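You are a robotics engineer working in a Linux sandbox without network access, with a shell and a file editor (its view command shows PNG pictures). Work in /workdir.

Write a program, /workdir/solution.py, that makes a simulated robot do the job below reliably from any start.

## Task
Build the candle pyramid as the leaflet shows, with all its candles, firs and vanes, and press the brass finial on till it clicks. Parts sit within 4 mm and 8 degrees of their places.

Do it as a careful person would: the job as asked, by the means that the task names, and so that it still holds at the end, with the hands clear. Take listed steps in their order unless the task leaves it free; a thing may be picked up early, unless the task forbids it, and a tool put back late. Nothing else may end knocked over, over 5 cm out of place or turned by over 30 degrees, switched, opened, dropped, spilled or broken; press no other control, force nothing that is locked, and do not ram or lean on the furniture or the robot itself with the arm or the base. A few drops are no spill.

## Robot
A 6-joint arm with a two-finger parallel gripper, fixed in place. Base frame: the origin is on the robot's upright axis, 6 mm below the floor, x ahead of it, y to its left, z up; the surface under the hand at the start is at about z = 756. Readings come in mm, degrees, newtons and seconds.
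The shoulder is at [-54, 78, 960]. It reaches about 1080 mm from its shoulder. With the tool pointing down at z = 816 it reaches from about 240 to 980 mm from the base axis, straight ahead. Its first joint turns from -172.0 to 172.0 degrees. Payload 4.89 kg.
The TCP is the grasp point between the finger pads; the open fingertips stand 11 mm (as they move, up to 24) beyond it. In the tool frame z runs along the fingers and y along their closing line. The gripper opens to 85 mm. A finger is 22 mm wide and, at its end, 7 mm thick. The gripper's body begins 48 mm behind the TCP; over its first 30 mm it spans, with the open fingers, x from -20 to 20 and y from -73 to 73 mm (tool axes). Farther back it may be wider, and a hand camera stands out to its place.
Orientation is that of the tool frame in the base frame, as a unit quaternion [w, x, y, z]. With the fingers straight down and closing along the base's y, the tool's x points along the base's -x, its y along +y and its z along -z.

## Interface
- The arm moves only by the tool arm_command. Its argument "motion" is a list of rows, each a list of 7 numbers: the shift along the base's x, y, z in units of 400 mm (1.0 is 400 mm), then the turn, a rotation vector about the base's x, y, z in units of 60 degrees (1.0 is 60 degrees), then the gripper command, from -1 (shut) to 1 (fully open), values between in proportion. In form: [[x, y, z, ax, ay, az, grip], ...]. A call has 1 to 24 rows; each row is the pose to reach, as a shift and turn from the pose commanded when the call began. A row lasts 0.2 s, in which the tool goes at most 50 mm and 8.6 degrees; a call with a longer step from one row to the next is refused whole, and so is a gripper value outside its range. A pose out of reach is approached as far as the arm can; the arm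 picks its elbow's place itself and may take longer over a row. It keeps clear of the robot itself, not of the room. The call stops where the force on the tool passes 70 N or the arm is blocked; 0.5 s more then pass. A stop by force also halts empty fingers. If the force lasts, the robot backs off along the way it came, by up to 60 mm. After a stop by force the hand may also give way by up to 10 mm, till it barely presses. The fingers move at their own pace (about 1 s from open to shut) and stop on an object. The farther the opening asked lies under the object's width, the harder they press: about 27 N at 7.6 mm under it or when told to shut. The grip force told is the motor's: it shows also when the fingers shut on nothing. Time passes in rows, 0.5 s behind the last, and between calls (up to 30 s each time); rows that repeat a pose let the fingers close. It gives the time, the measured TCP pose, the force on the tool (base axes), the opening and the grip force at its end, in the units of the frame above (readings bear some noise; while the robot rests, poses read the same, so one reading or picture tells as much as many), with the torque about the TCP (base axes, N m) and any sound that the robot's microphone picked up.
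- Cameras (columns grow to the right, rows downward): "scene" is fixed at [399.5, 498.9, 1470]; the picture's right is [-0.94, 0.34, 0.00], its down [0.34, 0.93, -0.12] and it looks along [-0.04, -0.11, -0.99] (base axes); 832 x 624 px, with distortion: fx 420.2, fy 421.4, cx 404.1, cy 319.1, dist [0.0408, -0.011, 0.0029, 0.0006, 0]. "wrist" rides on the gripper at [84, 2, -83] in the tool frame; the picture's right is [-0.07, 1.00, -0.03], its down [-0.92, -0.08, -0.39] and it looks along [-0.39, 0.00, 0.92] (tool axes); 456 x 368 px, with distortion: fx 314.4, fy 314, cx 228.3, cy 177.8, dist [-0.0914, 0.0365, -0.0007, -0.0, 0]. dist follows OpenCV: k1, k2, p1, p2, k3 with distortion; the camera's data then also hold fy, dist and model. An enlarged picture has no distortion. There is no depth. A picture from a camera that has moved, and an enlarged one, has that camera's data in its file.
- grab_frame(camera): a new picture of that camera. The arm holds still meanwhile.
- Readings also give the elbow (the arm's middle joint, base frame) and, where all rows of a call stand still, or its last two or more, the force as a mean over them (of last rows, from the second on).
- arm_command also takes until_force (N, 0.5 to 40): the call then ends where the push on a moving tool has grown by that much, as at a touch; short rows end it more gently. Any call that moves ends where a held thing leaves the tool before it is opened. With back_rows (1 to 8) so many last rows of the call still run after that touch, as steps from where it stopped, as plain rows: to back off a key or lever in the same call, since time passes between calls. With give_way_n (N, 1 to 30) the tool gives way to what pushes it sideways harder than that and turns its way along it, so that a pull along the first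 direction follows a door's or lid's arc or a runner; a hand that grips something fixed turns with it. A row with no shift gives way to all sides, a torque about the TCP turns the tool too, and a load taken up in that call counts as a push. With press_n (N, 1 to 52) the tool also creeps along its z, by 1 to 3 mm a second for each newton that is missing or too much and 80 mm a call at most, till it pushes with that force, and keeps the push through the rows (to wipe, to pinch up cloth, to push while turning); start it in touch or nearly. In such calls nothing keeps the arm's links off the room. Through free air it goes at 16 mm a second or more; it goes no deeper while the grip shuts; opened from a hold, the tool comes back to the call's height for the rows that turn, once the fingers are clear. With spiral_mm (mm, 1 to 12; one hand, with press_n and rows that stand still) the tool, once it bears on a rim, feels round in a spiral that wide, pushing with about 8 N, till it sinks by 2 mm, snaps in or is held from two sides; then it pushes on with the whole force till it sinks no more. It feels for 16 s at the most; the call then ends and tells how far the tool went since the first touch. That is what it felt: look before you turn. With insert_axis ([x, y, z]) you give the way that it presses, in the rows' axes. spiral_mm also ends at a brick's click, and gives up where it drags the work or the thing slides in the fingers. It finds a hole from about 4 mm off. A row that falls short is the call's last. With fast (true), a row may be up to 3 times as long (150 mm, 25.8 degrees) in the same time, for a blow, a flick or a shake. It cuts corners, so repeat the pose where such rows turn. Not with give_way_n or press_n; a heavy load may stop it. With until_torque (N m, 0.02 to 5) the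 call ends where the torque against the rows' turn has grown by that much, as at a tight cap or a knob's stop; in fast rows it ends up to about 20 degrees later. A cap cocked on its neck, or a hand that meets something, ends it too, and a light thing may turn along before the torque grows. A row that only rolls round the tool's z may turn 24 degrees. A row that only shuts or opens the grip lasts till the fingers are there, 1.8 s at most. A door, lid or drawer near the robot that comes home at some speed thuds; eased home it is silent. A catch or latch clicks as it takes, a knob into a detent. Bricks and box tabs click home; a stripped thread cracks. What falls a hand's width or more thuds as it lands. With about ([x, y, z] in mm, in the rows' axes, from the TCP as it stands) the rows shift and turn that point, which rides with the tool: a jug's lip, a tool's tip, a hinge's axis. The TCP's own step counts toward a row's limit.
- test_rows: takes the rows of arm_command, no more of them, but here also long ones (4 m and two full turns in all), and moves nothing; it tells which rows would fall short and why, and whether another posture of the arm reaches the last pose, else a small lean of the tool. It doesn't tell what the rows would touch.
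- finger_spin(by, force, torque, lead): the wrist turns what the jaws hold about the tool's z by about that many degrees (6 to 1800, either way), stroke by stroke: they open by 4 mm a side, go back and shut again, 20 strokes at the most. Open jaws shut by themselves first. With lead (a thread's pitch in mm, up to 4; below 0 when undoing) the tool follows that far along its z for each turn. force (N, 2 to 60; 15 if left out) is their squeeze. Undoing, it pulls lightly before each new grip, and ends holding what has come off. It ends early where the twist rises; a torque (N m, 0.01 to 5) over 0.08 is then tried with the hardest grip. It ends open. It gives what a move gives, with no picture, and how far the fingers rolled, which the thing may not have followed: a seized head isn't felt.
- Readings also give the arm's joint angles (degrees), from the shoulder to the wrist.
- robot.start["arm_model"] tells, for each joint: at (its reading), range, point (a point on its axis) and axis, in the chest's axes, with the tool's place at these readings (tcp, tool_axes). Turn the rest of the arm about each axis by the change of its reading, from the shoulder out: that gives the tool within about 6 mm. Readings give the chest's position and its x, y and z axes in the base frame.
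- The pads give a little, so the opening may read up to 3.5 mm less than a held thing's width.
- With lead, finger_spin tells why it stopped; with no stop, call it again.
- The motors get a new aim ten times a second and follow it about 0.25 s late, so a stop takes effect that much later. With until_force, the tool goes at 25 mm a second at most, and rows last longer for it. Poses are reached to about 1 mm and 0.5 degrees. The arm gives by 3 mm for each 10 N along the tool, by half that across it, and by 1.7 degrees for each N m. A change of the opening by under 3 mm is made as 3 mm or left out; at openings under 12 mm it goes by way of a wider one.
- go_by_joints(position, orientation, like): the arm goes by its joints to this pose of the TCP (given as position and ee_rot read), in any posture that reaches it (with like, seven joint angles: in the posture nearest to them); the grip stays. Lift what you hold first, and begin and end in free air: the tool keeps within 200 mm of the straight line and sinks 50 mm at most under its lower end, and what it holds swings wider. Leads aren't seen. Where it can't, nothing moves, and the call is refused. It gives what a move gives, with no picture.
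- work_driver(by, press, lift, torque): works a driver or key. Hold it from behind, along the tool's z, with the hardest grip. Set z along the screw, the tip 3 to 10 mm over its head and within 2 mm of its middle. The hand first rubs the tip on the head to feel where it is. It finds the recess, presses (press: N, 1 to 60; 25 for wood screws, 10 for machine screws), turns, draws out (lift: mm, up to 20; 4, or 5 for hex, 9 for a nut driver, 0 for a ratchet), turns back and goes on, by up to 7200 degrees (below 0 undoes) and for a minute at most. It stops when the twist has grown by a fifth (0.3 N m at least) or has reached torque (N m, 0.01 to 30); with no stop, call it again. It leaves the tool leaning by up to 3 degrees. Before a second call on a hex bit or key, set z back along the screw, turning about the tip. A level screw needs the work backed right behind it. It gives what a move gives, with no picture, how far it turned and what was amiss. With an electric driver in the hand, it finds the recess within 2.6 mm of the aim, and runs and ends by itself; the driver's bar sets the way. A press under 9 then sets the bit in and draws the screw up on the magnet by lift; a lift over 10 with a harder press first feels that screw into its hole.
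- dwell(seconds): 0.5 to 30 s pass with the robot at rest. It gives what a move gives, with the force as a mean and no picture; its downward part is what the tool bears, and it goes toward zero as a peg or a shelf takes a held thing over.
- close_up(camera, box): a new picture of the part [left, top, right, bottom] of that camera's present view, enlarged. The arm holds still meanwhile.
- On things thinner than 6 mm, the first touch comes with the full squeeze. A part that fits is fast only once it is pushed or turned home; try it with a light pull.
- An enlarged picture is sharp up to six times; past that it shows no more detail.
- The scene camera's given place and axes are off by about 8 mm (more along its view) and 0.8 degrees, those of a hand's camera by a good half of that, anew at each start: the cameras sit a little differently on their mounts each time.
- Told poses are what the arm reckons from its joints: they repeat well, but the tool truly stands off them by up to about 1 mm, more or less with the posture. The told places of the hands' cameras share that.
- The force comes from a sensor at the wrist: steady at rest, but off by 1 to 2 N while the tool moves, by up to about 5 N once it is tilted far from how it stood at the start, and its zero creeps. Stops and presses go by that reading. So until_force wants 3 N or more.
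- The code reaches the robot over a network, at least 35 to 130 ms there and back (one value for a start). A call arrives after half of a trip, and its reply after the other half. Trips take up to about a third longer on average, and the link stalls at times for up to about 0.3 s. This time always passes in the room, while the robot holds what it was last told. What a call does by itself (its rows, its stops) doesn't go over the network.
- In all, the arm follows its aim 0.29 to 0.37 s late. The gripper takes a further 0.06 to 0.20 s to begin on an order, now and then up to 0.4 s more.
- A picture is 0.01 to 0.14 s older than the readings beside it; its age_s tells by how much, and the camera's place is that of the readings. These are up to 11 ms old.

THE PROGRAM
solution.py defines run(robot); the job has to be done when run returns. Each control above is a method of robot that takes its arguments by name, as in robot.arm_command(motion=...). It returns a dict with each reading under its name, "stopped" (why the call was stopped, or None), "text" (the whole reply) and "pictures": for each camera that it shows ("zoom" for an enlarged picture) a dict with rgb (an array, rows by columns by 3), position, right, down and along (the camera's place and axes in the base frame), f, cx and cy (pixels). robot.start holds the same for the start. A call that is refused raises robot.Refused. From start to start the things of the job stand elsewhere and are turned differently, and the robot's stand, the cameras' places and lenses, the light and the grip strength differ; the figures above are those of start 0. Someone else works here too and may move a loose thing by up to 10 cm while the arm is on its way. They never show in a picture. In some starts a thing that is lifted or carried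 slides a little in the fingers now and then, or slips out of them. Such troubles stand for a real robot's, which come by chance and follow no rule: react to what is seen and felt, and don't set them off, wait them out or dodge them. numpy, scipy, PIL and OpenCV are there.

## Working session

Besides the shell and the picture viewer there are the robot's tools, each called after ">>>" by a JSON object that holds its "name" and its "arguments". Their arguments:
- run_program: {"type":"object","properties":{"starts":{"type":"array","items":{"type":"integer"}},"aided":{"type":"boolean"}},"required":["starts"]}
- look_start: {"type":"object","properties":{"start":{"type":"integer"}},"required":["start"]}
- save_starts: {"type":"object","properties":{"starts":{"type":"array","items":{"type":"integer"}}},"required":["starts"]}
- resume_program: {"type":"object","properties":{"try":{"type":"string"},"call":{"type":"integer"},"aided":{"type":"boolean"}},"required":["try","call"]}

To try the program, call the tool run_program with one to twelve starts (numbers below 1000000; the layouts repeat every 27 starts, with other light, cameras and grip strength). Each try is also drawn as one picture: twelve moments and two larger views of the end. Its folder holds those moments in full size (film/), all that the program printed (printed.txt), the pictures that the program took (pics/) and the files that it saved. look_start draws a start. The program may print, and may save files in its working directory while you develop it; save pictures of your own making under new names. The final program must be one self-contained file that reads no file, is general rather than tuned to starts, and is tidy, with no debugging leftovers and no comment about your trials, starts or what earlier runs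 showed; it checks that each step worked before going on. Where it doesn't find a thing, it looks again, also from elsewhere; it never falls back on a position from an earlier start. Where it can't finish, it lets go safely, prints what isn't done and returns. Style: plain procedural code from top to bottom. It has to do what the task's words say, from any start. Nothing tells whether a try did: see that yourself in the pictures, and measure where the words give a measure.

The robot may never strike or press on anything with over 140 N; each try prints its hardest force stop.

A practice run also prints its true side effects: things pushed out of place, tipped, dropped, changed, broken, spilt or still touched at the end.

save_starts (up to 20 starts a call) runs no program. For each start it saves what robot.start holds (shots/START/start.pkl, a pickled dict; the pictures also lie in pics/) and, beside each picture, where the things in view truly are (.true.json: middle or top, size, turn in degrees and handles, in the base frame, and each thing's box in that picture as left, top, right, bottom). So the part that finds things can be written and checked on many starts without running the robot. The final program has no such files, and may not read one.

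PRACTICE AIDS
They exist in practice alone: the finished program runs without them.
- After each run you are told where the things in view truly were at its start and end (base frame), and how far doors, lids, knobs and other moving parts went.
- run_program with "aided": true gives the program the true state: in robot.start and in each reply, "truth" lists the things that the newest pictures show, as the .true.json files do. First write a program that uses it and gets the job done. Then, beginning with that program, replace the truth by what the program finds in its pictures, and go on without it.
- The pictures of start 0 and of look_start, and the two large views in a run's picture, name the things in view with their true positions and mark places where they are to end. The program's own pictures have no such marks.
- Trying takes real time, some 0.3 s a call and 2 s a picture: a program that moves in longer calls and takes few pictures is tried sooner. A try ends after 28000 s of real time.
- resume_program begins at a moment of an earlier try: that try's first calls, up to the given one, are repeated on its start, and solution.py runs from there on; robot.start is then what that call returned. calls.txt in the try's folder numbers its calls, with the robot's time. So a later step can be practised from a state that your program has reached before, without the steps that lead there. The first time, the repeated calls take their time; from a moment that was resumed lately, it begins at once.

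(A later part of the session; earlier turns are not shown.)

View /workdir/dev/sheet_scene_0.png

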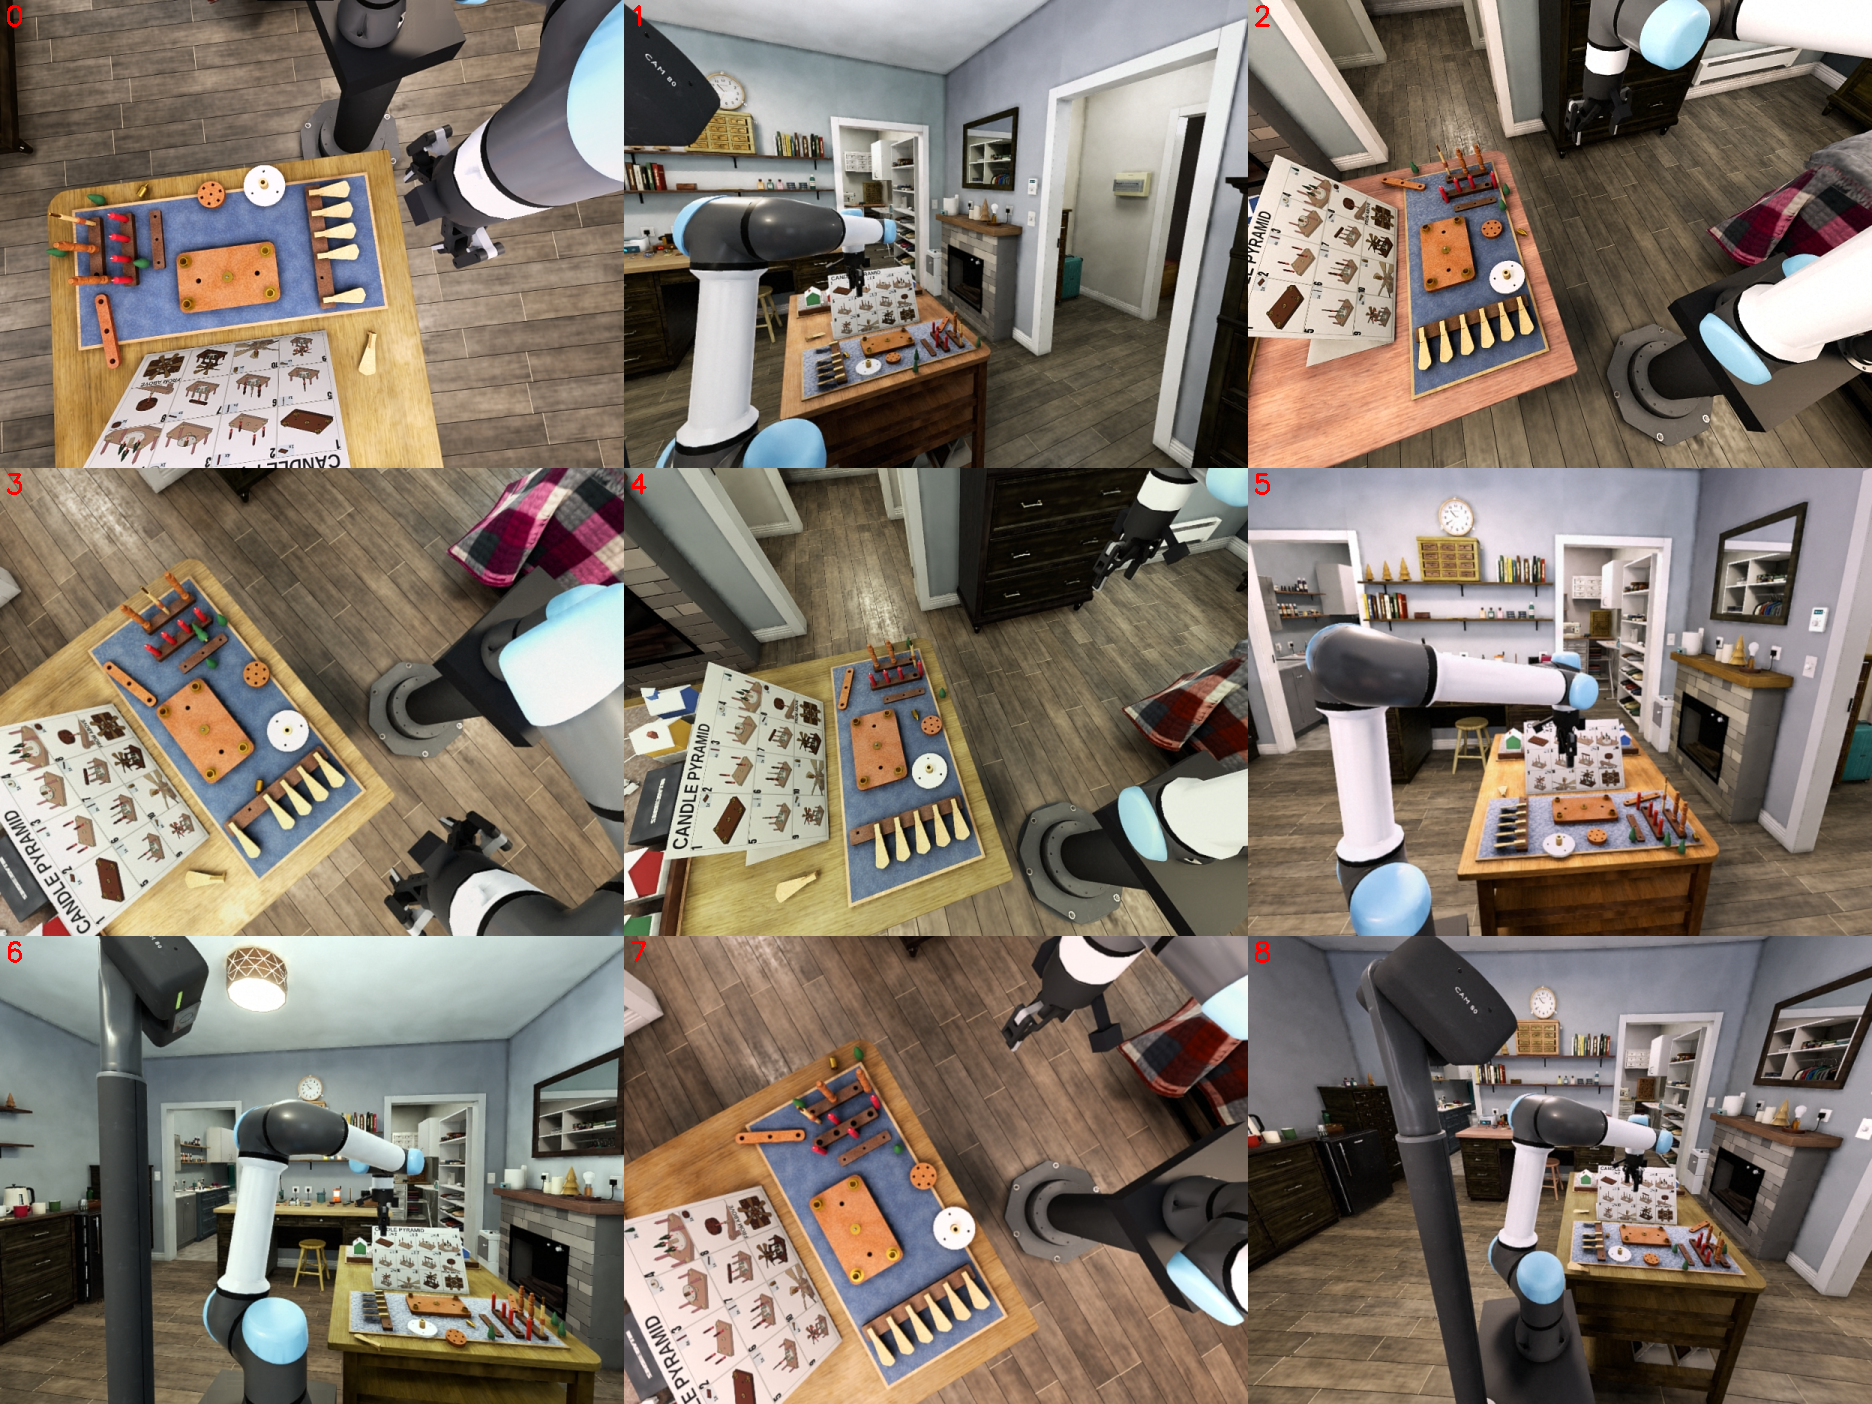

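View /workdir/dev/sheet_wrist_0.png

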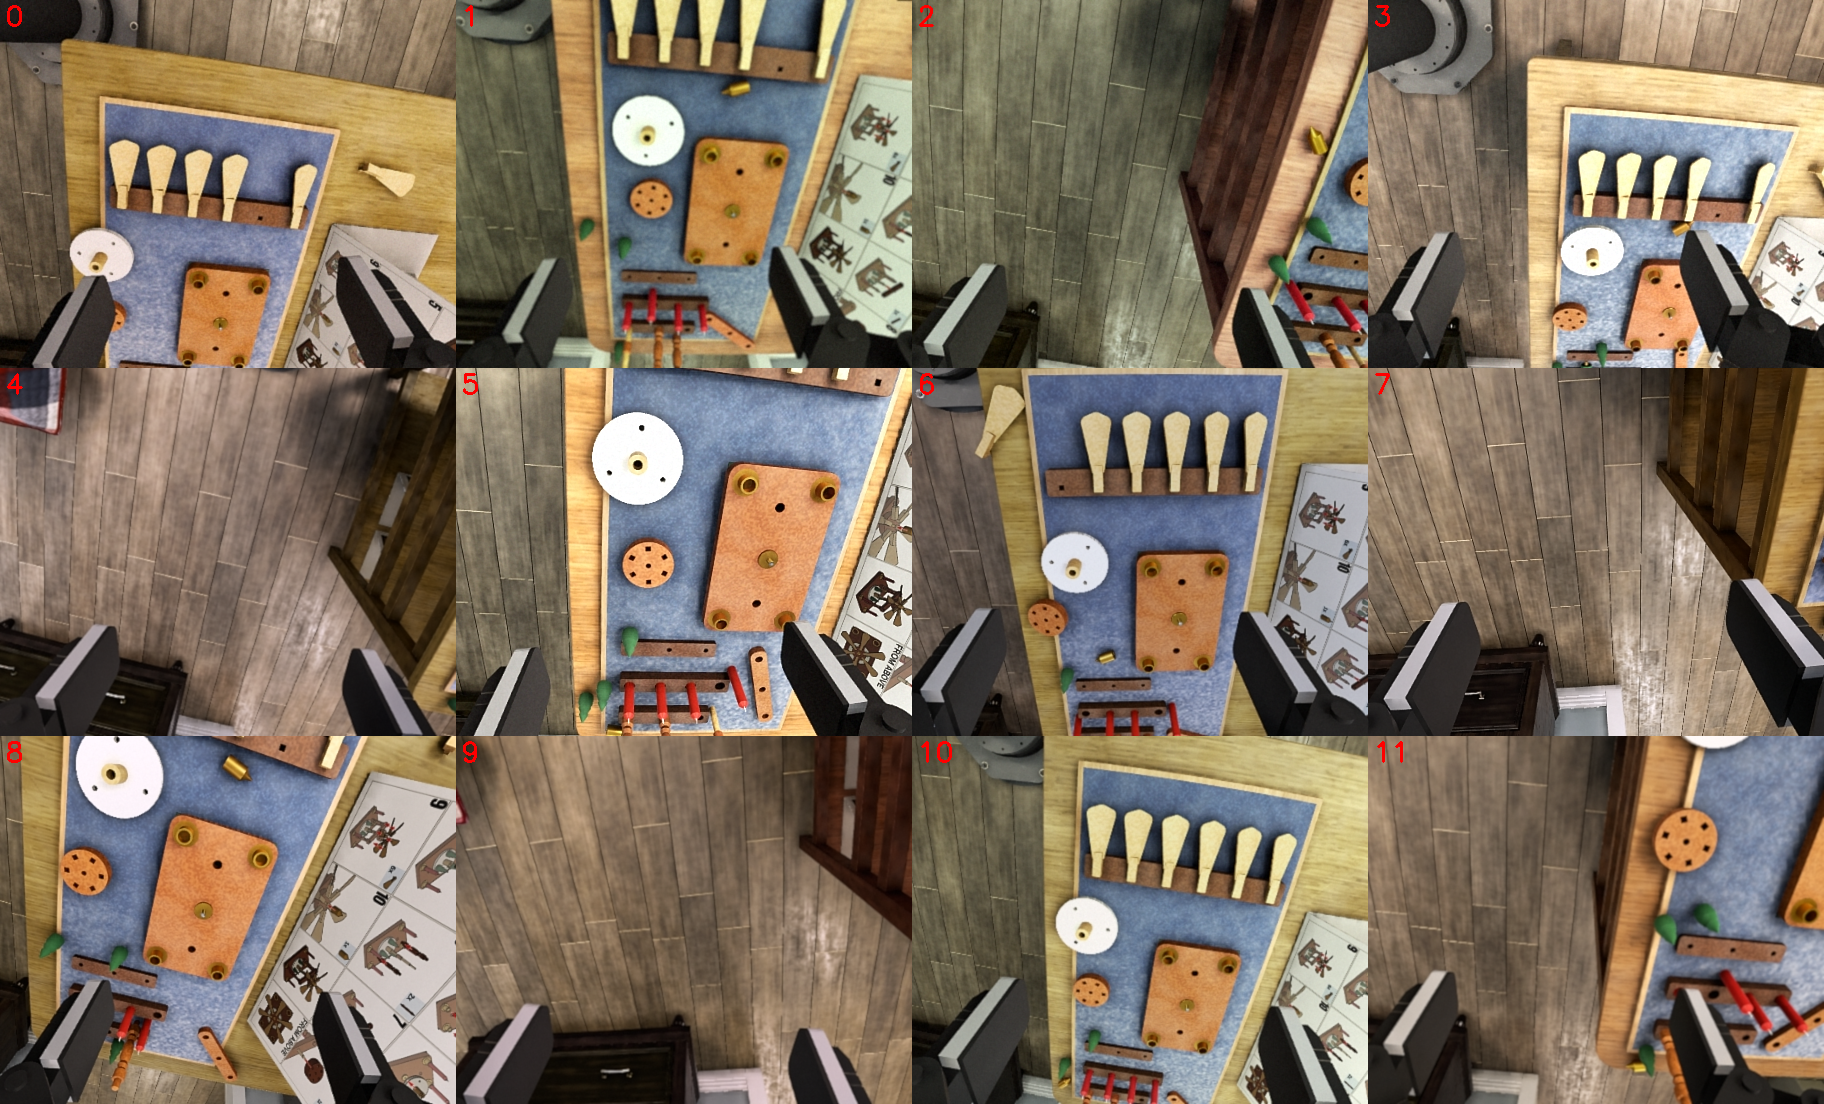

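View /workdir/dev/sheet_scene_9.png

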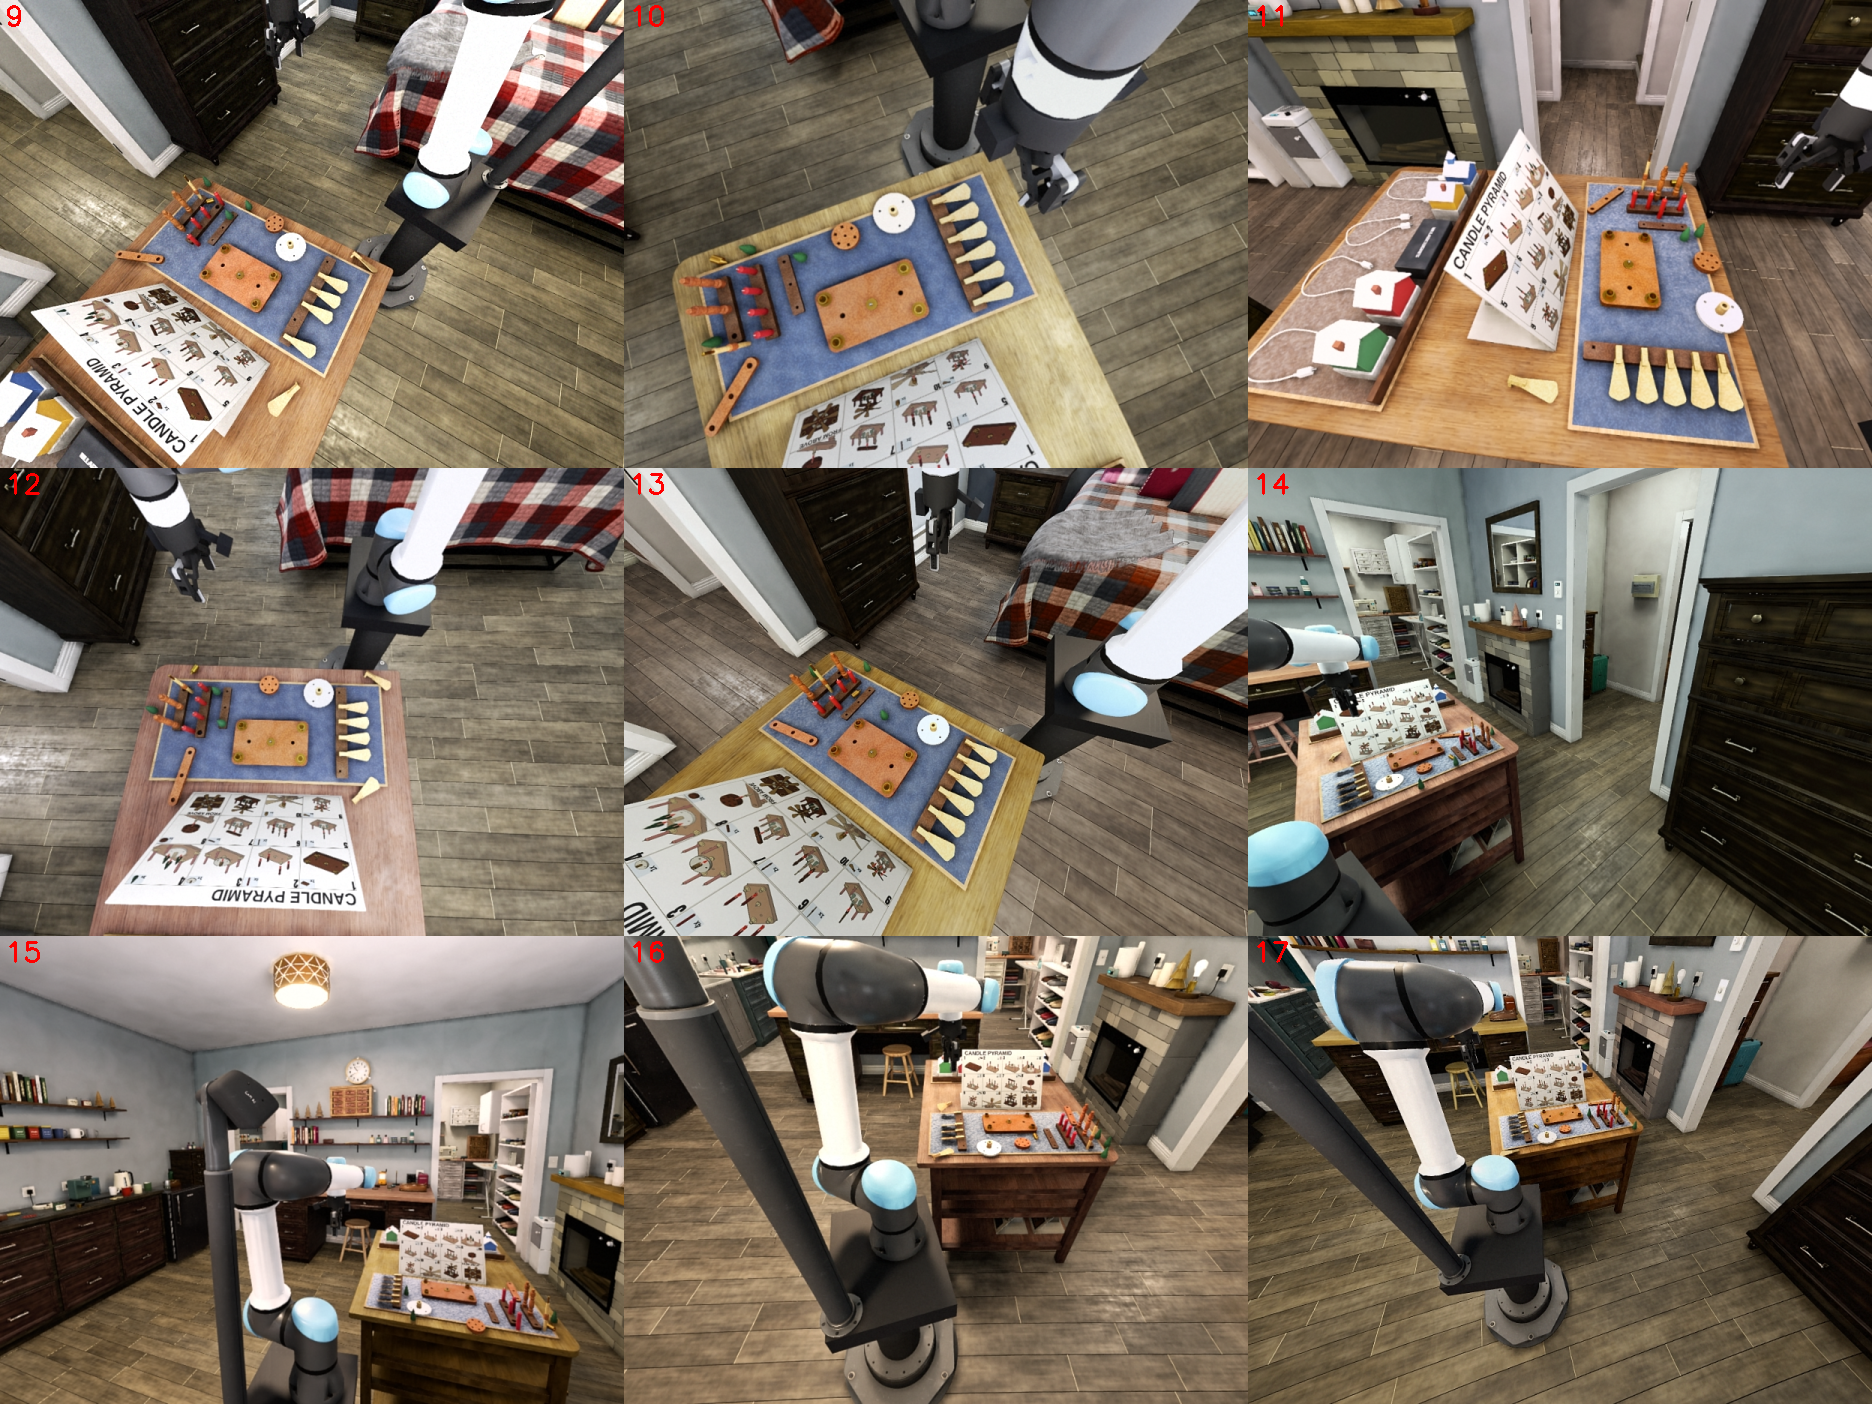

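View /workdir/dev/sheet_scene_18.png

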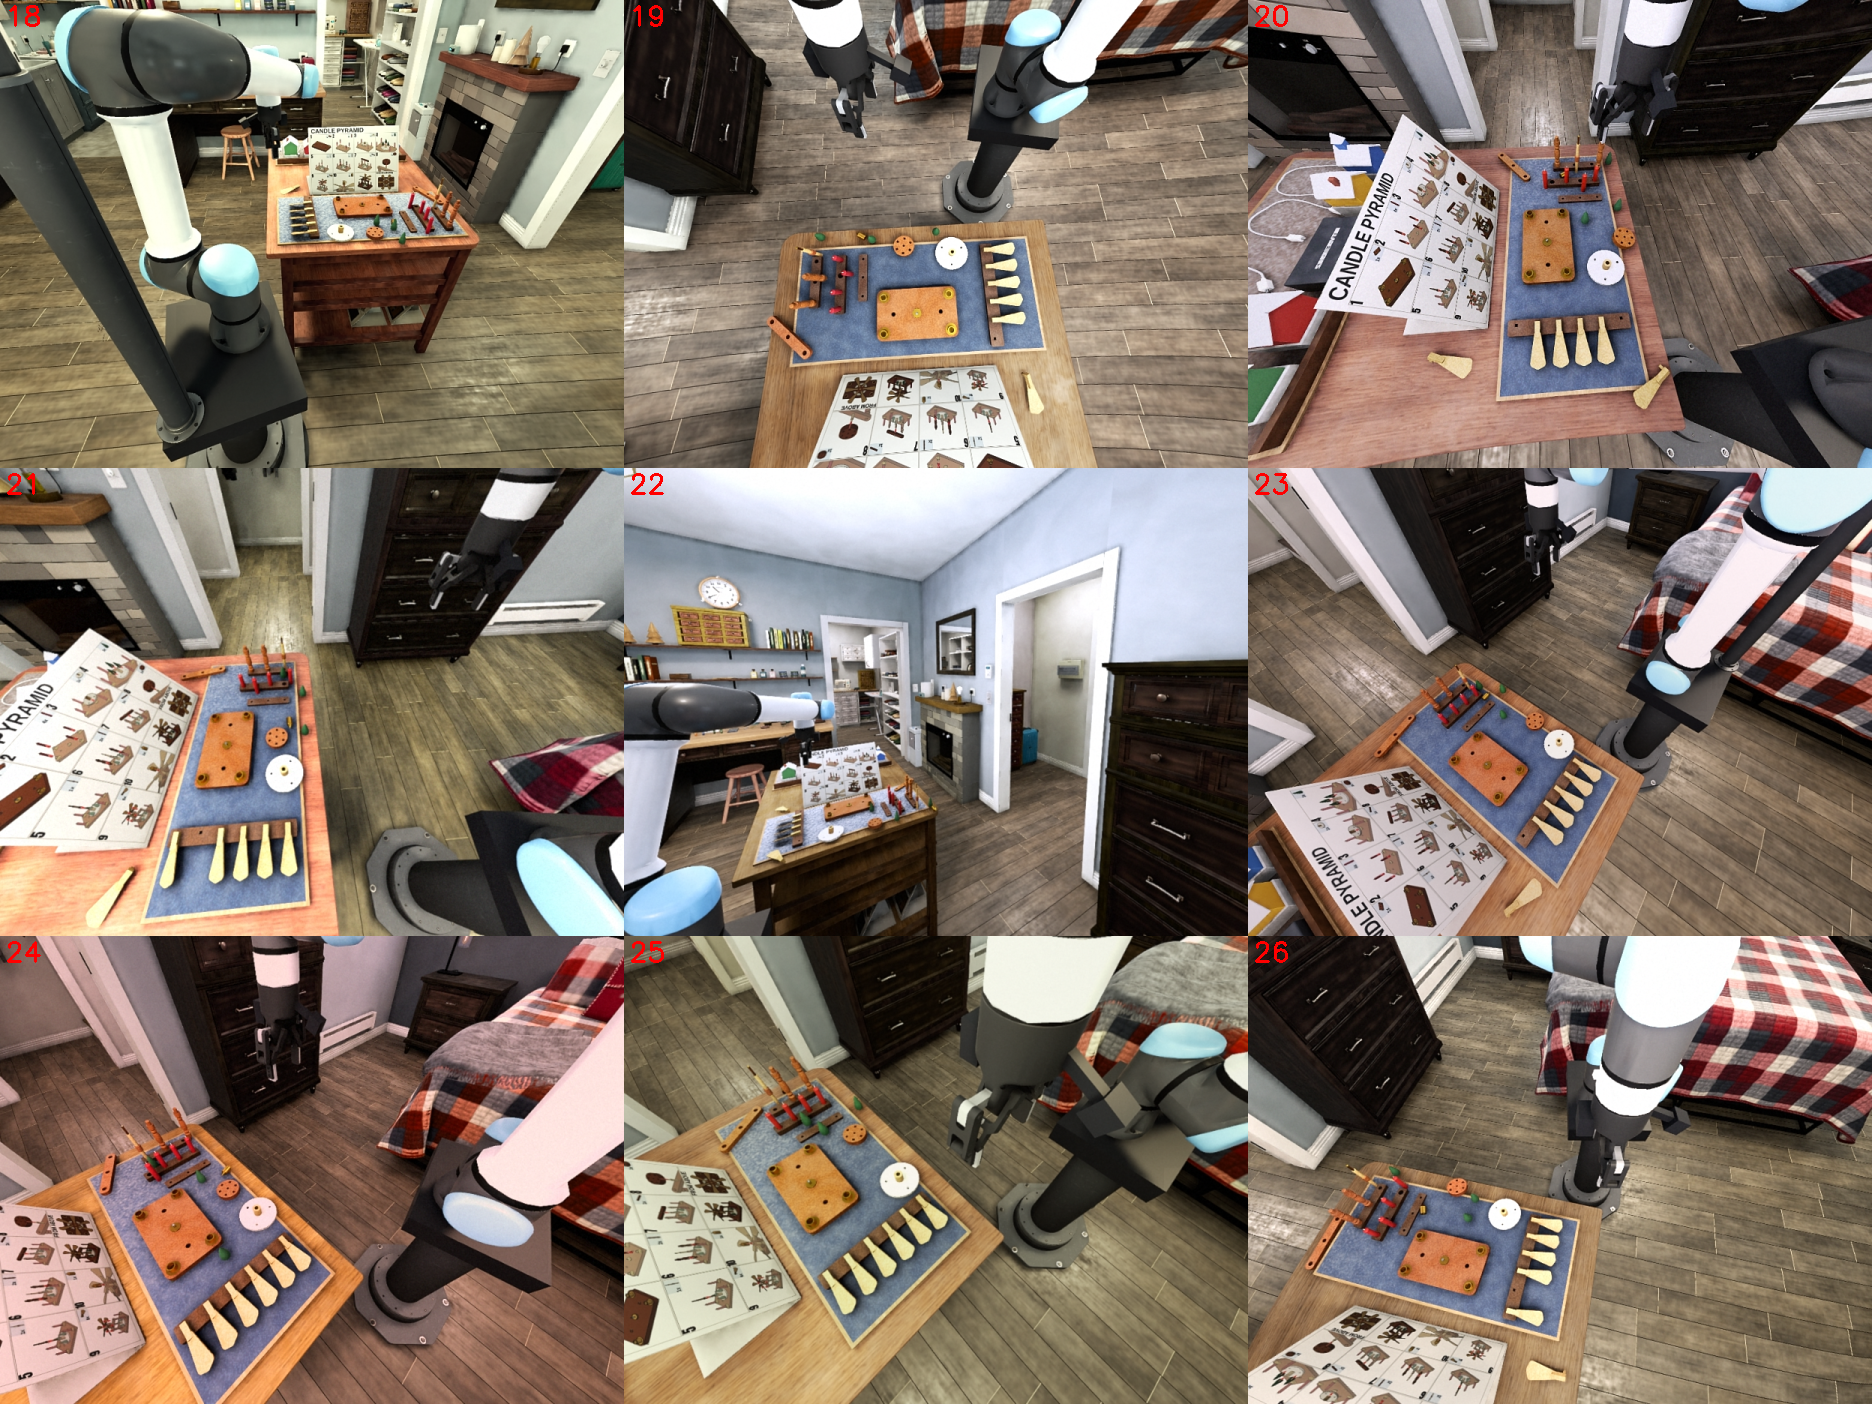

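```bash
cd /workdir; python3 -c "
import json
for s in range(27):
    seen={}
    for c in ('scene','wrist'):
        for t in json.load(open(f'shots/{s}/pics/000_{c}.true.json'))['things']:
            seen[(t['name'],tuple(t.get('centre',t.get('top',[]))))]=t
    print('==',s,len(seen))
    if s<4 :
      for t in seen.values(): print({k:v for k,v in t.items() if k!='box'})
    else:
      for t in seen.values():
        if t.get('tilt',0)>5 or t['name'] not in ('red pyramid candle','white turntable','green peg fir','pyramid shaft','turned pillar','pyramid crossbar','vane hub','pyramid vane'):print({k:v for k,v in t.items() if k!='box'})
"
```

```text
== 0 16
{'name': 'red pyramid candle', 'centre': [730.0, 247.0, 799.0], 'size': [13.0, 13.0, 70.0], 'yaw': -13.0, 'tilt': 0, 'foot_top_z': [764.0, 834.0]}
{'name': 'red pyramid candle', 'centre': [740.0, 290.0, 799.0], 'size': [13.0, 13.0, 70.0], 'yaw': 77.0, 'tilt': 0, 'foot_top_z': [764.0, 834.0]}
{'name': 'red pyramid candle', 'centre': [750.0, 333.0, 799.0], 'size': [13.0, 13.0, 70.0], 'yaw': 96.0, 'tilt': 0, 'foot_top_z': [764.0, 834.0]}
{'name': 'red pyramid candle', 'centre': [759.0, 376.0, 799.0], 'size': [13.0, 13.0, 70.0], 'yaw': 151.0, 'tilt': 0, 'foot_top_z': [764.0, 834.0]}
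{'name': 'white turntable', 'centre': [416.0, 277.0, 780.0], 'size': [94.0, 94.0, 32.0], 'yaw': -107.0, 'tilt': 0, 'foot_top_z': [764.0, 796.0]}
{'name': 'green peg fir', 'centre': [723.0, 352.0, 790.0], 'size': [22.0, 22.0, 52.0], 'yaw': -69.0, 'tilt': 0, 'foot_top_z': [764.0, 816.0]}
{'name': 'green peg fir', 'centre': [778.0, 179.0, 782.0], 'size': [22.0, 22.0, 52.0], 'yaw': -173.0, 'tilt': 0, 'foot_top_z': [756.0, 808.0]}
{'name': 'green peg fir', 'centre': [890.0, 264.0, 782.0], 'size': [22.0, 22.0, 52.0], 'yaw': -114.0, 'tilt': 0, 'foot_top_z': [756.0, 808.0]}
{'name': 'pyramid shaft', 'centre': [799.0, 231.0, 831.0], 'size': [14.0, 14.0, 135.0], 'yaw': 144.0, 'tilt': 0, 'foot_top_z': [764.0, 899.0]}
{'name': 'turned pillar', 'centre': [812.0, 286.0, 825.0], 'size': [17.0, 17.0, 121.0], 'yaw': -13.0, 'tilt': 0, 'foot_top_z': [764.0, 886.0]}
{'name': 'turned pillar', 'centre': [804.0, 359.0, 825.0], 'size': [17.0, 17.0, 121.0], 'yaw': -84.0, 'tilt': 0, 'foot_top_z': [764.0, 885.0]}
{'name': 'pyramid crossbar', 'centre': [837.0, 463.0, 770.0], 'size': [158.0, 24.0, 11.0], 'yaw': 85.0, 'tilt': 0, 'foot_top_z': [764.0, 775.0]}
{'name': 'vane hub', 'centre': [535.0, 257.0, 771.0], 'size': [60.0, 60.0, 15.0], 'yaw': 120.0, 'tilt': 0, 'foot_top_z': [764.0, 779.0]}
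{'name': 'pyramid vane', 'centre': [284.0, 342.0, 777.0], 'size': [93.0, 34.0, 27.0], 'yaw': 167.0, 'tilt': 4, 'foot_top_z': [761.0, 794.0]}
{'name': 'pyramid vane', 'centre': [295.0, 388.0, 777.0], 'size': [93.0, 34.0, 27.0], 'yaw': 167.0, 'tilt': 3, 'foot_top_z': [761.0, 794.0]}
{'name': 'pyramid vane', 'centre': [305.0, 434.0, 777.0], 'size': [93.0, 34.0, 27.0], 'yaw': 167.0, 'tilt': 3, 'foot_top_z': [761.0, 794.0]}
== 1 16
{'name': 'red pyramid candle', 'centre': [676.0, 437.0, 785.0], 'size': [13.0, 13.0, 70.0], 'yaw': -7.0, 'tilt': 0, 'foot_top_z': [750.0, 820.0]}
{'name': 'red pyramid candle', 'centre': [656.0, 481.0, 785.0], 'size': [13.0, 13.0, 70.0], 'yaw': 177.0, 'tilt': 0, 'foot_top_z': [750.0, 820.0]}
{'name': 'red pyramid candle', 'centre': [686.0, 525.0, 785.0], 'size': [13.0, 13.0, 70.0], 'yaw': -30.0, 'tilt': 0, 'foot_top_z': [750.0, 820.0]}
{'name': 'red pyramid candle', 'centre': [692.0, 569.0, 785.0], 'size': [13.0, 13.0, 70.0], 'yaw': 92.0, 'tilt': 0, 'foot_top_z': [750.0, 820.0]}
{'name': 'white turntable', 'centre': [360.0, 501.0, 767.0], 'size': [94.0, 94.0, 32.0], 'yaw': -12.0, 'tilt': 0, 'foot_top_z': [750.0, 783.0]}
{'name': 'green peg fir', 'centre': [818.0, 395.0, 769.0], 'size': [22.0, 22.0, 52.0], 'yaw': 38.0, 'tilt': 0, 'foot_top_z': [743.0, 795.0]}
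{'name': 'green peg fir', 'centre': [539.0, 447.0, 776.0], 'size': [22.0, 22.0, 52.0], 'yaw': 162.0, 'tilt': 0, 'foot_top_z': [750.0, 802.0]}
{'name': 'green peg fir', 'centre': [505.0, 391.0, 769.0], 'size': [22.0, 22.0, 52.0], 'yaw': 16.0, 'tilt': 0, 'foot_top_z': [743.0, 795.0]}
{'name': 'pyramid shaft', 'centre': [746.0, 428.0, 818.0], 'size': [14.0, 14.0, 135.0], 'yaw': 31.0, 'tilt': 0, 'foot_top_z': [750.0, 885.0]}
{'name': 'turned pillar', 'centre': [753.0, 485.0, 812.0], 'size': [17.0, 17.0, 122.0], 'yaw': -7.0, 'tilt': 0, 'foot_top_z': [751.0, 873.0]}
{'name': 'turned pillar', 'centre': [779.0, 518.0, 811.0], 'size': [17.0, 17.0, 122.0], 'yaw': 165.0, 'tilt': 0, 'foot_top_z': [750.0, 872.0]}
{'name': 'pyramid crossbar', 'centre': [784.0, 627.0, 756.0], 'size': [159.0, 25.0, 11.0], 'yaw': 41.0, 'tilt': 0, 'foot_top_z': [750.0, 762.0]}
{'name': 'vane hub', 'centre': [460.0, 497.0, 758.0], 'size': [60.0, 60.0, 15.0], 'yaw': -73.0, 'tilt': 0, 'foot_top_z': [750.0, 766.0]}
{'name': 'pyramid vane', 'centre': [221.0, 487.0, 764.0], 'size': [93.0, 34.0, 27.0], 'yaw': 173.0, 'tilt': 4, 'foot_top_z': [747.0, 780.0]}
{'name': 'pyramid vane', 'centre': [227.0, 534.0, 764.0], 'size': [93.0, 34.0, 27.0], 'yaw': 173.0, 'tilt': 3, 'foot_top_z': [748.0, 780.0]}
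{'name': 'pyramid vane', 'centre': [232.0, 581.0, 764.0], 'size': [93.0, 34.0, 27.0], 'yaw': 173.0, 'tilt': 4, 'foot_top_z': [747.0, 780.0]}
== 2 16
{'name': 'red pyramid candle', 'centre': [722.0, 431.0, 796.0], 'size': [13.0, 13.0, 70.0], 'yaw': -158.0, 'tilt': 0, 'foot_top_z': [761.0, 831.0]}
{'name': 'red pyramid candle', 'centre': [736.0, 500.0, 796.0], 'size': [13.0, 13.0, 70.0], 'yaw': -104.0, 'tilt': 0, 'foot_top_z': [761.0, 831.0]}
{'name': 'red pyramid candle', 'centre': [739.0, 544.0, 796.0], 'size': [13.0, 13.0, 70.0], 'yaw': -84.0, 'tilt': 0, 'foot_top_z': [761.0, 831.0]}
{'name': 'red pyramid candle', 'centre': [721.0, 591.0, 796.0], 'size': [13.0, 13.0, 70.0], 'yaw': -150.0, 'tilt': 0, 'foot_top_z': [761.0, 831.0]}
{'name': 'white turntable', 'centre': [395.0, 493.0, 777.0], 'size': [94.0, 94.0, 32.0], 'yaw': -162.0, 'tilt': 0, 'foot_top_z': [761.0, 793.0]}
{'name': 'green peg fir', 'centre': [624.0, 435.0, 787.0], 'size': [22.0, 22.0, 52.0], 'yaw': 138.0, 'tilt': 0, 'foot_top_z': [761.0, 813.0]}
{'name': 'green peg fir', 'centre': [904.0, 666.0, 779.0], 'size': [22.0, 22.0, 52.0], 'yaw': -108.0, 'tilt': 0, 'foot_top_z': [754.0, 805.0]}
{'name': 'green peg fir', 'centre': [689.0, 403.0, 779.0], 'size': [22.0, 22.0, 52.0], 'yaw': 174.0, 'tilt': 0, 'foot_top_z': [754.0, 805.0]}
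{'name': 'pyramid shaft', 'centre': [831.0, 560.0, 828.0], 'size': [14.0, 14.0, 135.0], 'yaw': -167.0, 'tilt': 0, 'foot_top_z': [761.0, 896.0]}
{'name': 'turned pillar', 'centre': [807.0, 507.0, 822.0], 'size': [17.0, 17.0, 121.0], 'yaw': -131.0, 'tilt': 0, 'foot_top_z': [761.0, 883.0]}
{'name': 'turned pillar', 'centre': [802.0, 450.0, 822.0], 'size': [17.0, 17.0, 121.0], 'yaw': -71.0, 'tilt': 0, 'foot_top_z': [761.0, 883.0]}
{'name': 'pyramid crossbar', 'centre': [850.0, 712.0, 767.0], 'size': [158.0, 24.0, 11.0], 'yaw': -126.0, 'tilt': 0, 'foot_top_z': [761.0, 772.0]}
{'name': 'vane hub', 'centre': [558.0, 489.0, 769.0], 'size': [60.0, 60.0, 15.0], 'yaw': -48.0, 'tilt': 0, 'foot_top_z': [761.0, 776.0]}
{'name': 'pyramid vane', 'centre': [277.0, 487.0, 774.0], 'size': [92.0, 34.0, 27.0], 'yaw': 175.0, 'tilt': 4, 'foot_top_z': [758.0, 791.0]}
{'name': 'pyramid vane', 'centre': [281.0, 534.0, 775.0], 'size': [92.0, 34.0, 27.0], 'yaw': 176.0, 'tilt': 3, 'foot_top_z': [758.0, 791.0]}
{'name': 'pyramid vane', 'centre': [285.0, 581.0, 775.0], 'size': [92.0, 34.0, 27.0], 'yaw': 176.0, 'tilt': 3, 'foot_top_z': [758.0, 791.0]}
== 3 16
{'name': 'red pyramid candle', 'centre': [624.0, 475.0, 799.0], 'size': [13.0, 13.0, 71.0], 'yaw': 81.0, 'tilt': 0, 'foot_top_z': [763.0, 834.0]}
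{'name': 'red pyramid candle', 'centre': [627.0, 520.0, 799.0], 'size': [13.0, 13.0, 71.0], 'yaw': -97.0, 'tilt': 0, 'foot_top_z': [763.0, 834.0]}
{'name': 'red pyramid candle', 'centre': [630.0, 565.0, 799.0], 'size': [13.0, 13.0, 71.0], 'yaw': 24.0, 'tilt': 0, 'foot_top_z': [763.0, 834.0]}
{'name': 'red pyramid candle', 'centre': [633.0, 611.0, 799.0], 'size': [13.0, 13.0, 71.0], 'yaw': 18.0, 'tilt': 0, 'foot_top_z': [763.0, 834.0]}
{'name': 'white turntable', 'centre': [286.0, 508.0, 780.0], 'size': [96.0, 96.0, 33.0], 'yaw': -113.0, 'tilt': 0, 'foot_top_z': [763.0, 796.0]}
{'name': 'green peg fir', 'centre': [604.0, 504.0, 783.0], 'size': [22.0, 22.0, 53.0], 'yaw': -122.0, 'tilt': 55, 'foot_top_z': [755.0, 811.0]}
{'name': 'green peg fir', 'centre': [527.0, 533.0, 790.0], 'size': [22.0, 22.0, 53.0], 'yaw': 108.0, 'tilt': 0, 'foot_top_z': [763.0, 816.0]}
{'name': 'green peg fir', 'centre': [591.0, 445.0, 790.0], 'size': [22.0, 22.0, 53.0], 'yaw': 94.0, 'tilt': 0, 'foot_top_z': [763.0, 816.0]}
{'name': 'pyramid shaft', 'centre': [700.0, 528.0, 832.0], 'size': [14.0, 14.0, 138.0], 'yaw': -88.0, 'tilt': 0, 'foot_top_z': [763.0, 901.0]}
{'name': 'turned pillar', 'centre': [696.0, 470.0, 826.0], 'size': [17.0, 17.0, 124.0], 'yaw': 77.0, 'tilt': 0, 'foot_top_z': [763.0, 888.0]}
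{'name': 'turned pillar', 'centre': [703.0, 586.0, 826.0], 'size': [17.0, 17.0, 124.0], 'yaw': -86.0, 'tilt': 0, 'foot_top_z': [763.0, 888.0]}
{'name': 'pyramid crossbar', 'centre': [626.0, 710.0, 769.0], 'size': [162.0, 25.0, 12.0], 'yaw': 10.0, 'tilt': 0, 'foot_top_z': [763.0, 775.0]}
{'name': 'vane hub', 'centre': [435.0, 472.0, 771.0], 'size': [62.0, 62.0, 15.0], 'yaw': 17.0, 'tilt': 0, 'foot_top_z': [763.0, 779.0]}
{'name': 'pyramid vane', 'centre': [158.0, 501.0, 777.0], 'size': [95.0, 35.0, 28.0], 'yaw': 176.0, 'tilt': 4, 'foot_top_z': [760.0, 794.0]}
{'name': 'pyramid vane', 'centre': [162.0, 549.0, 777.0], 'size': [95.0, 35.0, 28.0], 'yaw': 176.0, 'tilt': 3, 'foot_top_z': [760.0, 793.0]}
{'name': 'pyramid vane', 'centre': [165.0, 597.0, 777.0], 'size': [95.0, 35.0, 28.0], 'yaw': 176.0, 'tilt': 3, 'foot_top_z': [760.0, 793.0]}
== 4 16
== 5 16
== 6 16
{'name': 'vane hub', 'centre': [512.0, 429.0, 754.0], 'size': [59.0, 59.0, 15.0], 'yaw': -179.0, 'tilt': 14, 'foot_top_z': [740.0, 769.0]}
{'name': 'pyramid vane', 'centre': [238.0, 386.0, 742.0], 'size': [91.0, 33.0, 27.0], 'yaw': 147.0, 'tilt': 12, 'foot_top_z': [726.0, 759.0]}
== 7 16
== 8 16
{'name': 'pyramid vane', 'centre': [218.0, 262.0, 761.0], 'size': [92.0, 34.0, 27.0], 'yaw': 146.0, 'tilt': 45, 'foot_top_z': [735.0, 786.0]}
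== 9 16
{'name': 'pyramid vane', 'centre': [90.0, 365.0, 756.0], 'size': [95.0, 35.0, 28.0], 'yaw': 174.0, 'tilt': 74, 'foot_top_z': [731.0, 781.0]}
== 10 16
== 11 16
== 12 16
{'name': 'pyramid vane', 'centre': [28.0, 325.0, 757.0], 'size': [91.0, 34.0, 27.0], 'yaw': 156.0, 'tilt': 39, 'foot_top_z': [731.0, 784.0]}
== 13 16
== 14 16
== 15 16
{'name': 'vane hub', 'centre': [578.0, 403.0, 760.0], 'size': [61.0, 61.0, 15.0], 'yaw': 165.0, 'tilt': 10, 'foot_top_z': [746.0, 773.0]}
== 16 16
{'name': 'pyramid vane', 'centre': [284.0, 369.0, 755.0], 'size': [97.0, 36.0, 29.0], 'yaw': 18.0, 'tilt': 30, 'foot_top_z': [730.0, 780.0]}
== 17 16
{'name': 'pyramid vane', 'centre': [30.0, 402.0, 746.0], 'size': [95.0, 35.0, 28.0], 'yaw': 178.0, 'tilt': 33, 'foot_top_z': [718.0, 774.0]}
== 18 16
== 19 16
{'name': 'pyramid crossbar', 'centre': [568.0, 824.0, 771.0], 'size': [158.0, 24.0, 11.0], 'yaw': 153.0, 'tilt': 7, 'foot_top_z': [757.0, 785.0]}
== 20 16
{'name': 'vane hub', 'centre': [477.0, 258.0, 765.0], 'size': [60.0, 59.0, 15.0], 'yaw': -44.0, 'tilt': 11, 'foot_top_z': [749.0, 780.0]}
{'name': 'pyramid vane', 'centre': [152.0, 332.0, 759.0], 'size': [91.0, 34.0, 27.0], 'yaw': 114.0, 'tilt': 50, 'foot_top_z': [735.0, 783.0]}
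== 21 16
== 22 16
{'name': 'pyramid vane', 'centre': [107.0, 420.0, 750.0], 'size': [96.0, 35.0, 28.0], 'yaw': 125.0, 'tilt': 30, 'foot_top_z': [726.0, 775.0]}
== 23 16
== 24 16
== 25 16
== 26 16
{'name': 'vane hub', 'centre': [514.0, 335.0, 765.0], 'size': [60.0, 60.0, 15.0], 'yaw': 164.0, 'tilt': 10, 'foot_top_z': [752.0, 778.0]}
```

```bash
cd /workdir; cat > solution.py <<'E'
import numpy as np, pickle, os, time
from scipy.spatial.transform import Rotation as Ro

def quat(q): return Ro.from_quat([q[1],q[2],q[3],q[0]])
def down(yaw,pitch=0): return Ro.from_euler('z',yaw,degrees=True)*Ro.from_euler('y',180+pitch,degrees=True)
def run(robot):
    print(os.getcwd())
    st={'p':np.array(robot.start['position']),'R':quat(robot.start['ee_rot'])}
    def go(p,R,g=1):
        p=np.array(p,float)
        while True:
            d=p-st['p']; rv=(R*st['R'].inv()).as_rotvec(degrees=True)
            n=int(max(1,np.ceil(np.linalg.norm(d)/45),np.ceil(np.linalg.norm(rv)/8)))
            m=min(n,24)
            r=robot.arm_command(motion=[list(d*k/n/400)+list(rv*k/n/60)+[g] for k in range(1,m+1)])
            st['p']=st['p']+d*m/n; st['R']=Ro.from_rotvec(rv*m/n,degrees=True)*st['R']
            if m==n: break
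        print(r['text']); print(r.keys(), list(r.get('pictures',{})))
        return r
    def show(r):
        for t in r.get('truth',[]): print('   ',t)
    r=go([560,480,1100],down(77,-10))
    r=robot.grab_frame(camera='wrist'); print(r['text']); show(r)
    for b in ([0,0,228,184],[228,0,456,184],[0,140,228,324],[228,140,456,324]):
        t=time.time()
        r=robot.close_up(camera='wrist',box=b); print(time.time()-t,{k:(v if k!='rgb' else v.shape) for k,v in r['pictures']['zoom'].items()})
    r=robot.close_up(camera='scene',box=[100,420,480,624]); print({k:(v if k!='rgb' else v.shape) for k,v in r['pictures']['zoom'].items()})
    r=robot.close_up(camera='scene',box=[230,310,380,422]); show(r)
    r=robot.close_up(camera='scene',box=[400,380,560,510]); show(r)
    r=robot.close_up(camera='scene',box=[170,200,390,300]); show(r)
E
```

```text
(no output)
```

>>> {"name": "run_program", "arguments": {"starts": [0], "aided": true}}

```text
start 0: the program ran to its end; ended at 3 s after 10 calls; force stops 0; side effects: none; picture: runs/004_start0/film.png
truly, at the start (base frame, mm): red pyramid candle middle [730.0, 247.0, 799.0], turned -13.0 degrees; red pyramid candle middle [740.0, 290.0, 799.0], turned 77.0 degrees; red pyramid candle middle [750.0, 333.0, 799.0], turned 96.0 degrees; red pyramid candle middle [759.0, 376.0, 799.0], turned 151.0 degrees; white turntable middle [416.0, 277.0, 780.0], turned -107.0 degrees; green peg fir middle [723.0, 352.0, 790.0], turned -69.0 degrees; green peg fir middle [778.0, 179.0, 782.0], turned -173.0 degrees; green peg fir middle [890.0, 264.0, 782.0], turned -114.0 degrees; pyramid shaft middle [799.0, 231.0, 831.0], turned 144.0 degrees; turned pillar middle [812.0, 286.0, 825.0], turned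 -13.0 degrees; turned pillar middle [804.0, 359.0, 825.0], turned -84.0 degrees; pyramid crossbar middle [837.0, 463.0, 770.0], turned 85.0 degrees; vane hub middle [535.0, 257.0, 771.0], turned 120.0 degrees; pyramid vane middle [284.0, 342.0, 777.0], turned 167.0 degrees; pyramid vane middle [295.0, 388.0, 777.0], turned 167.0 degrees; pyramid vane middle [305.0, 434.0, 777.0], turned 167.0 degrees
truly, at the end (base frame, mm): red pyramid candle middle [740.0, 290.0, 799.0], turned 77.0 degrees; red pyramid candle middle [750.0, 333.0, 799.0], turned 96.0 degrees; red pyramid candle middle [759.0, 376.0, 799.0], turned 151.0 degrees; white turntable middle [416.0, 277.0, 780.0], turned -107.0 degrees; green peg fir middle [723.0, 352.0, 790.0], turned -69.0 degrees; turned pillar middle [804.0, 359.0, 825.0], turned -84.0 degrees; pyramid crossbar middle [837.0, 463.0, 770.0], turned 85.0 degrees; vane hub middle [535.0, 257.0, 771.0], turned 120.0 degrees; pyramid vane middle [284.0, 342.0, 777.0], turned 167.0 degrees; pyramid vane middle [295.0, 388.0, 777.0], turned 167.0 degrees; pyramid vane middle [305.0, 434.0, 777.0], turned 167.0 degrees; pyramid vane middle [315.0, 480.0, 777.0], turned 167.0 degrees; pyramid vane middle [327.0, 701.0, 762.0], turned 61.0 degrees; pyramid vane middle [336.0, 572.0, 777.0], turned 167.0 degrees; brass finial middle [679.0, 190.0, 765.0], turned -141.0 degrees; candle pyramid leaflet middle [608.0, 670.0, 881.0], turned -13.0 degrees
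  {'name': 'pyramid vane', 'centre': [305.0, 434.0, 777.0], 'size': [93.0, 34.0, 27.0], 'yaw': 167.0, 'tilt': 3, 'foot_top_z': [761.0, 794.0]}
    {'name': 'red pyramid candle', 'centre': [730.0, 247.0, 799.0], 'size': [13.0, 13.0, 70.0], 'yaw': -13.0, 'tilt': 0, 'foot_top_z': [764.0, 834.0]}
    {'name': 'red pyramid candle', 'centre': [740.0, 290.0, 799.0], 'size': [13.0, 13.0, 70.0], 'yaw': 77.0, 'tilt': 0, 'foot_top_z': [764.0, 834.0]}
    {'name': 'red pyramid candle', 'centre': [750.0, 333.0, 799.0], 'size': [13.0, 13.0, 70.0], 'yaw': 96.0, 'tilt': 0, 'foot_top_z': [764.0, 834.0]}
    {'name': 'red pyramid candle', 'centre': [759.0, 376.0, 799.0], 'size': [13.0, 13.0, 70.0], 'yaw': 151.0, 'tilt': 0, 'foot_top_z': [764.0, 834.0]}
    {'name': 'white turntable', 'centre': [416.0, 277.0, 780.0], 'size': [94.0, 94.0, 32.0], 'yaw': -107.0, 'tilt': 0, 'foot_top_z': [764.0, 796.0]}
    {'name': 'green peg fir', 'centre': [723.0, 352.0, 790.0], 'size': [22.0, 22.0, 52.0], 'yaw': -69.0, 'tilt': 0, 'foot_top_z': [764.0, 816.0]}
    {'name': 'green peg fir', 'centre': [778.0, 179.0, 782.0], 'size': [22.0, 22.0, 52.0], 'yaw': -173.0, 'tilt': 0, 'foot_top_z': [756.0, 808.0]}
    {'name': 'green peg fir', 'centre': [890.0, 264.0, 782.0], 'size': [22.0, 22.0, 52.0], 'yaw': -114.0, 'tilt': 0, 'foot_top_z': [756.0, 808.0]}
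    {'name': 'pyramid shaft', 'centre': [799.0, 231.0, 831.0], 'size': [14.0, 14.0, 135.0], 'yaw': 144.0, 'tilt': 0, 'foot_top_z': [764.0, 899.0]}
    {'name': 'turned pillar', 'centre': [812.0, 286.0, 825.0], 'size': [17.0, 17.0, 121.0], 'yaw': -13.0, 'tilt': 0, 'foot_top_z': [764.0, 886.0]}
    {'name': 'turned pillar', 'centre': [804.0, 359.0, 825.0], 'size': [17.0, 17.0, 121.0], 'yaw': -84.0, 'tilt': 0, 'foot_top_z': [764.0, 885.0]}
    {'name': 'pyramid crossbar', 'centre': [837.0, 463.0, 770.0], 'size': [158.0, 24.0, 11.0], 'yaw': 85.0, 'tilt': 0, 'foot_top_z': [764.0, 775.0]}
    {'name': 'vane hub', 'centre': [535.0, 257.0, 771.0], 'size': [60.0, 60.0, 15.0], 'yaw': 120.0, 'tilt': 0, 'foot_top_z': [764.0, 779.0]}
    {'name': 'pyramid vane', 'centre': [284.0, 342.0, 777.0], 'size': [93.0, 34.0, 27.0], 'yaw': 167.0, 'tilt': 4, 'foot_top_z': [761.0, 794.0]}
    {'name': 'pyramid vane', 'centre': [295.0, 388.0, 777.0], 'size': [93.0, 34.0, 27.0], 'yaw': 167.0, 'tilt': 3, 'foot_top_z': [761.0, 794.0]}
    {'name': 'pyramid vane', 'centre': [305.0, 434.0, 777.0], 'size': [93.0, 34.0, 27.0], 'yaw': 167.0, 'tilt': 3, 'foot_top_z': [761.0, 794.0]}
```

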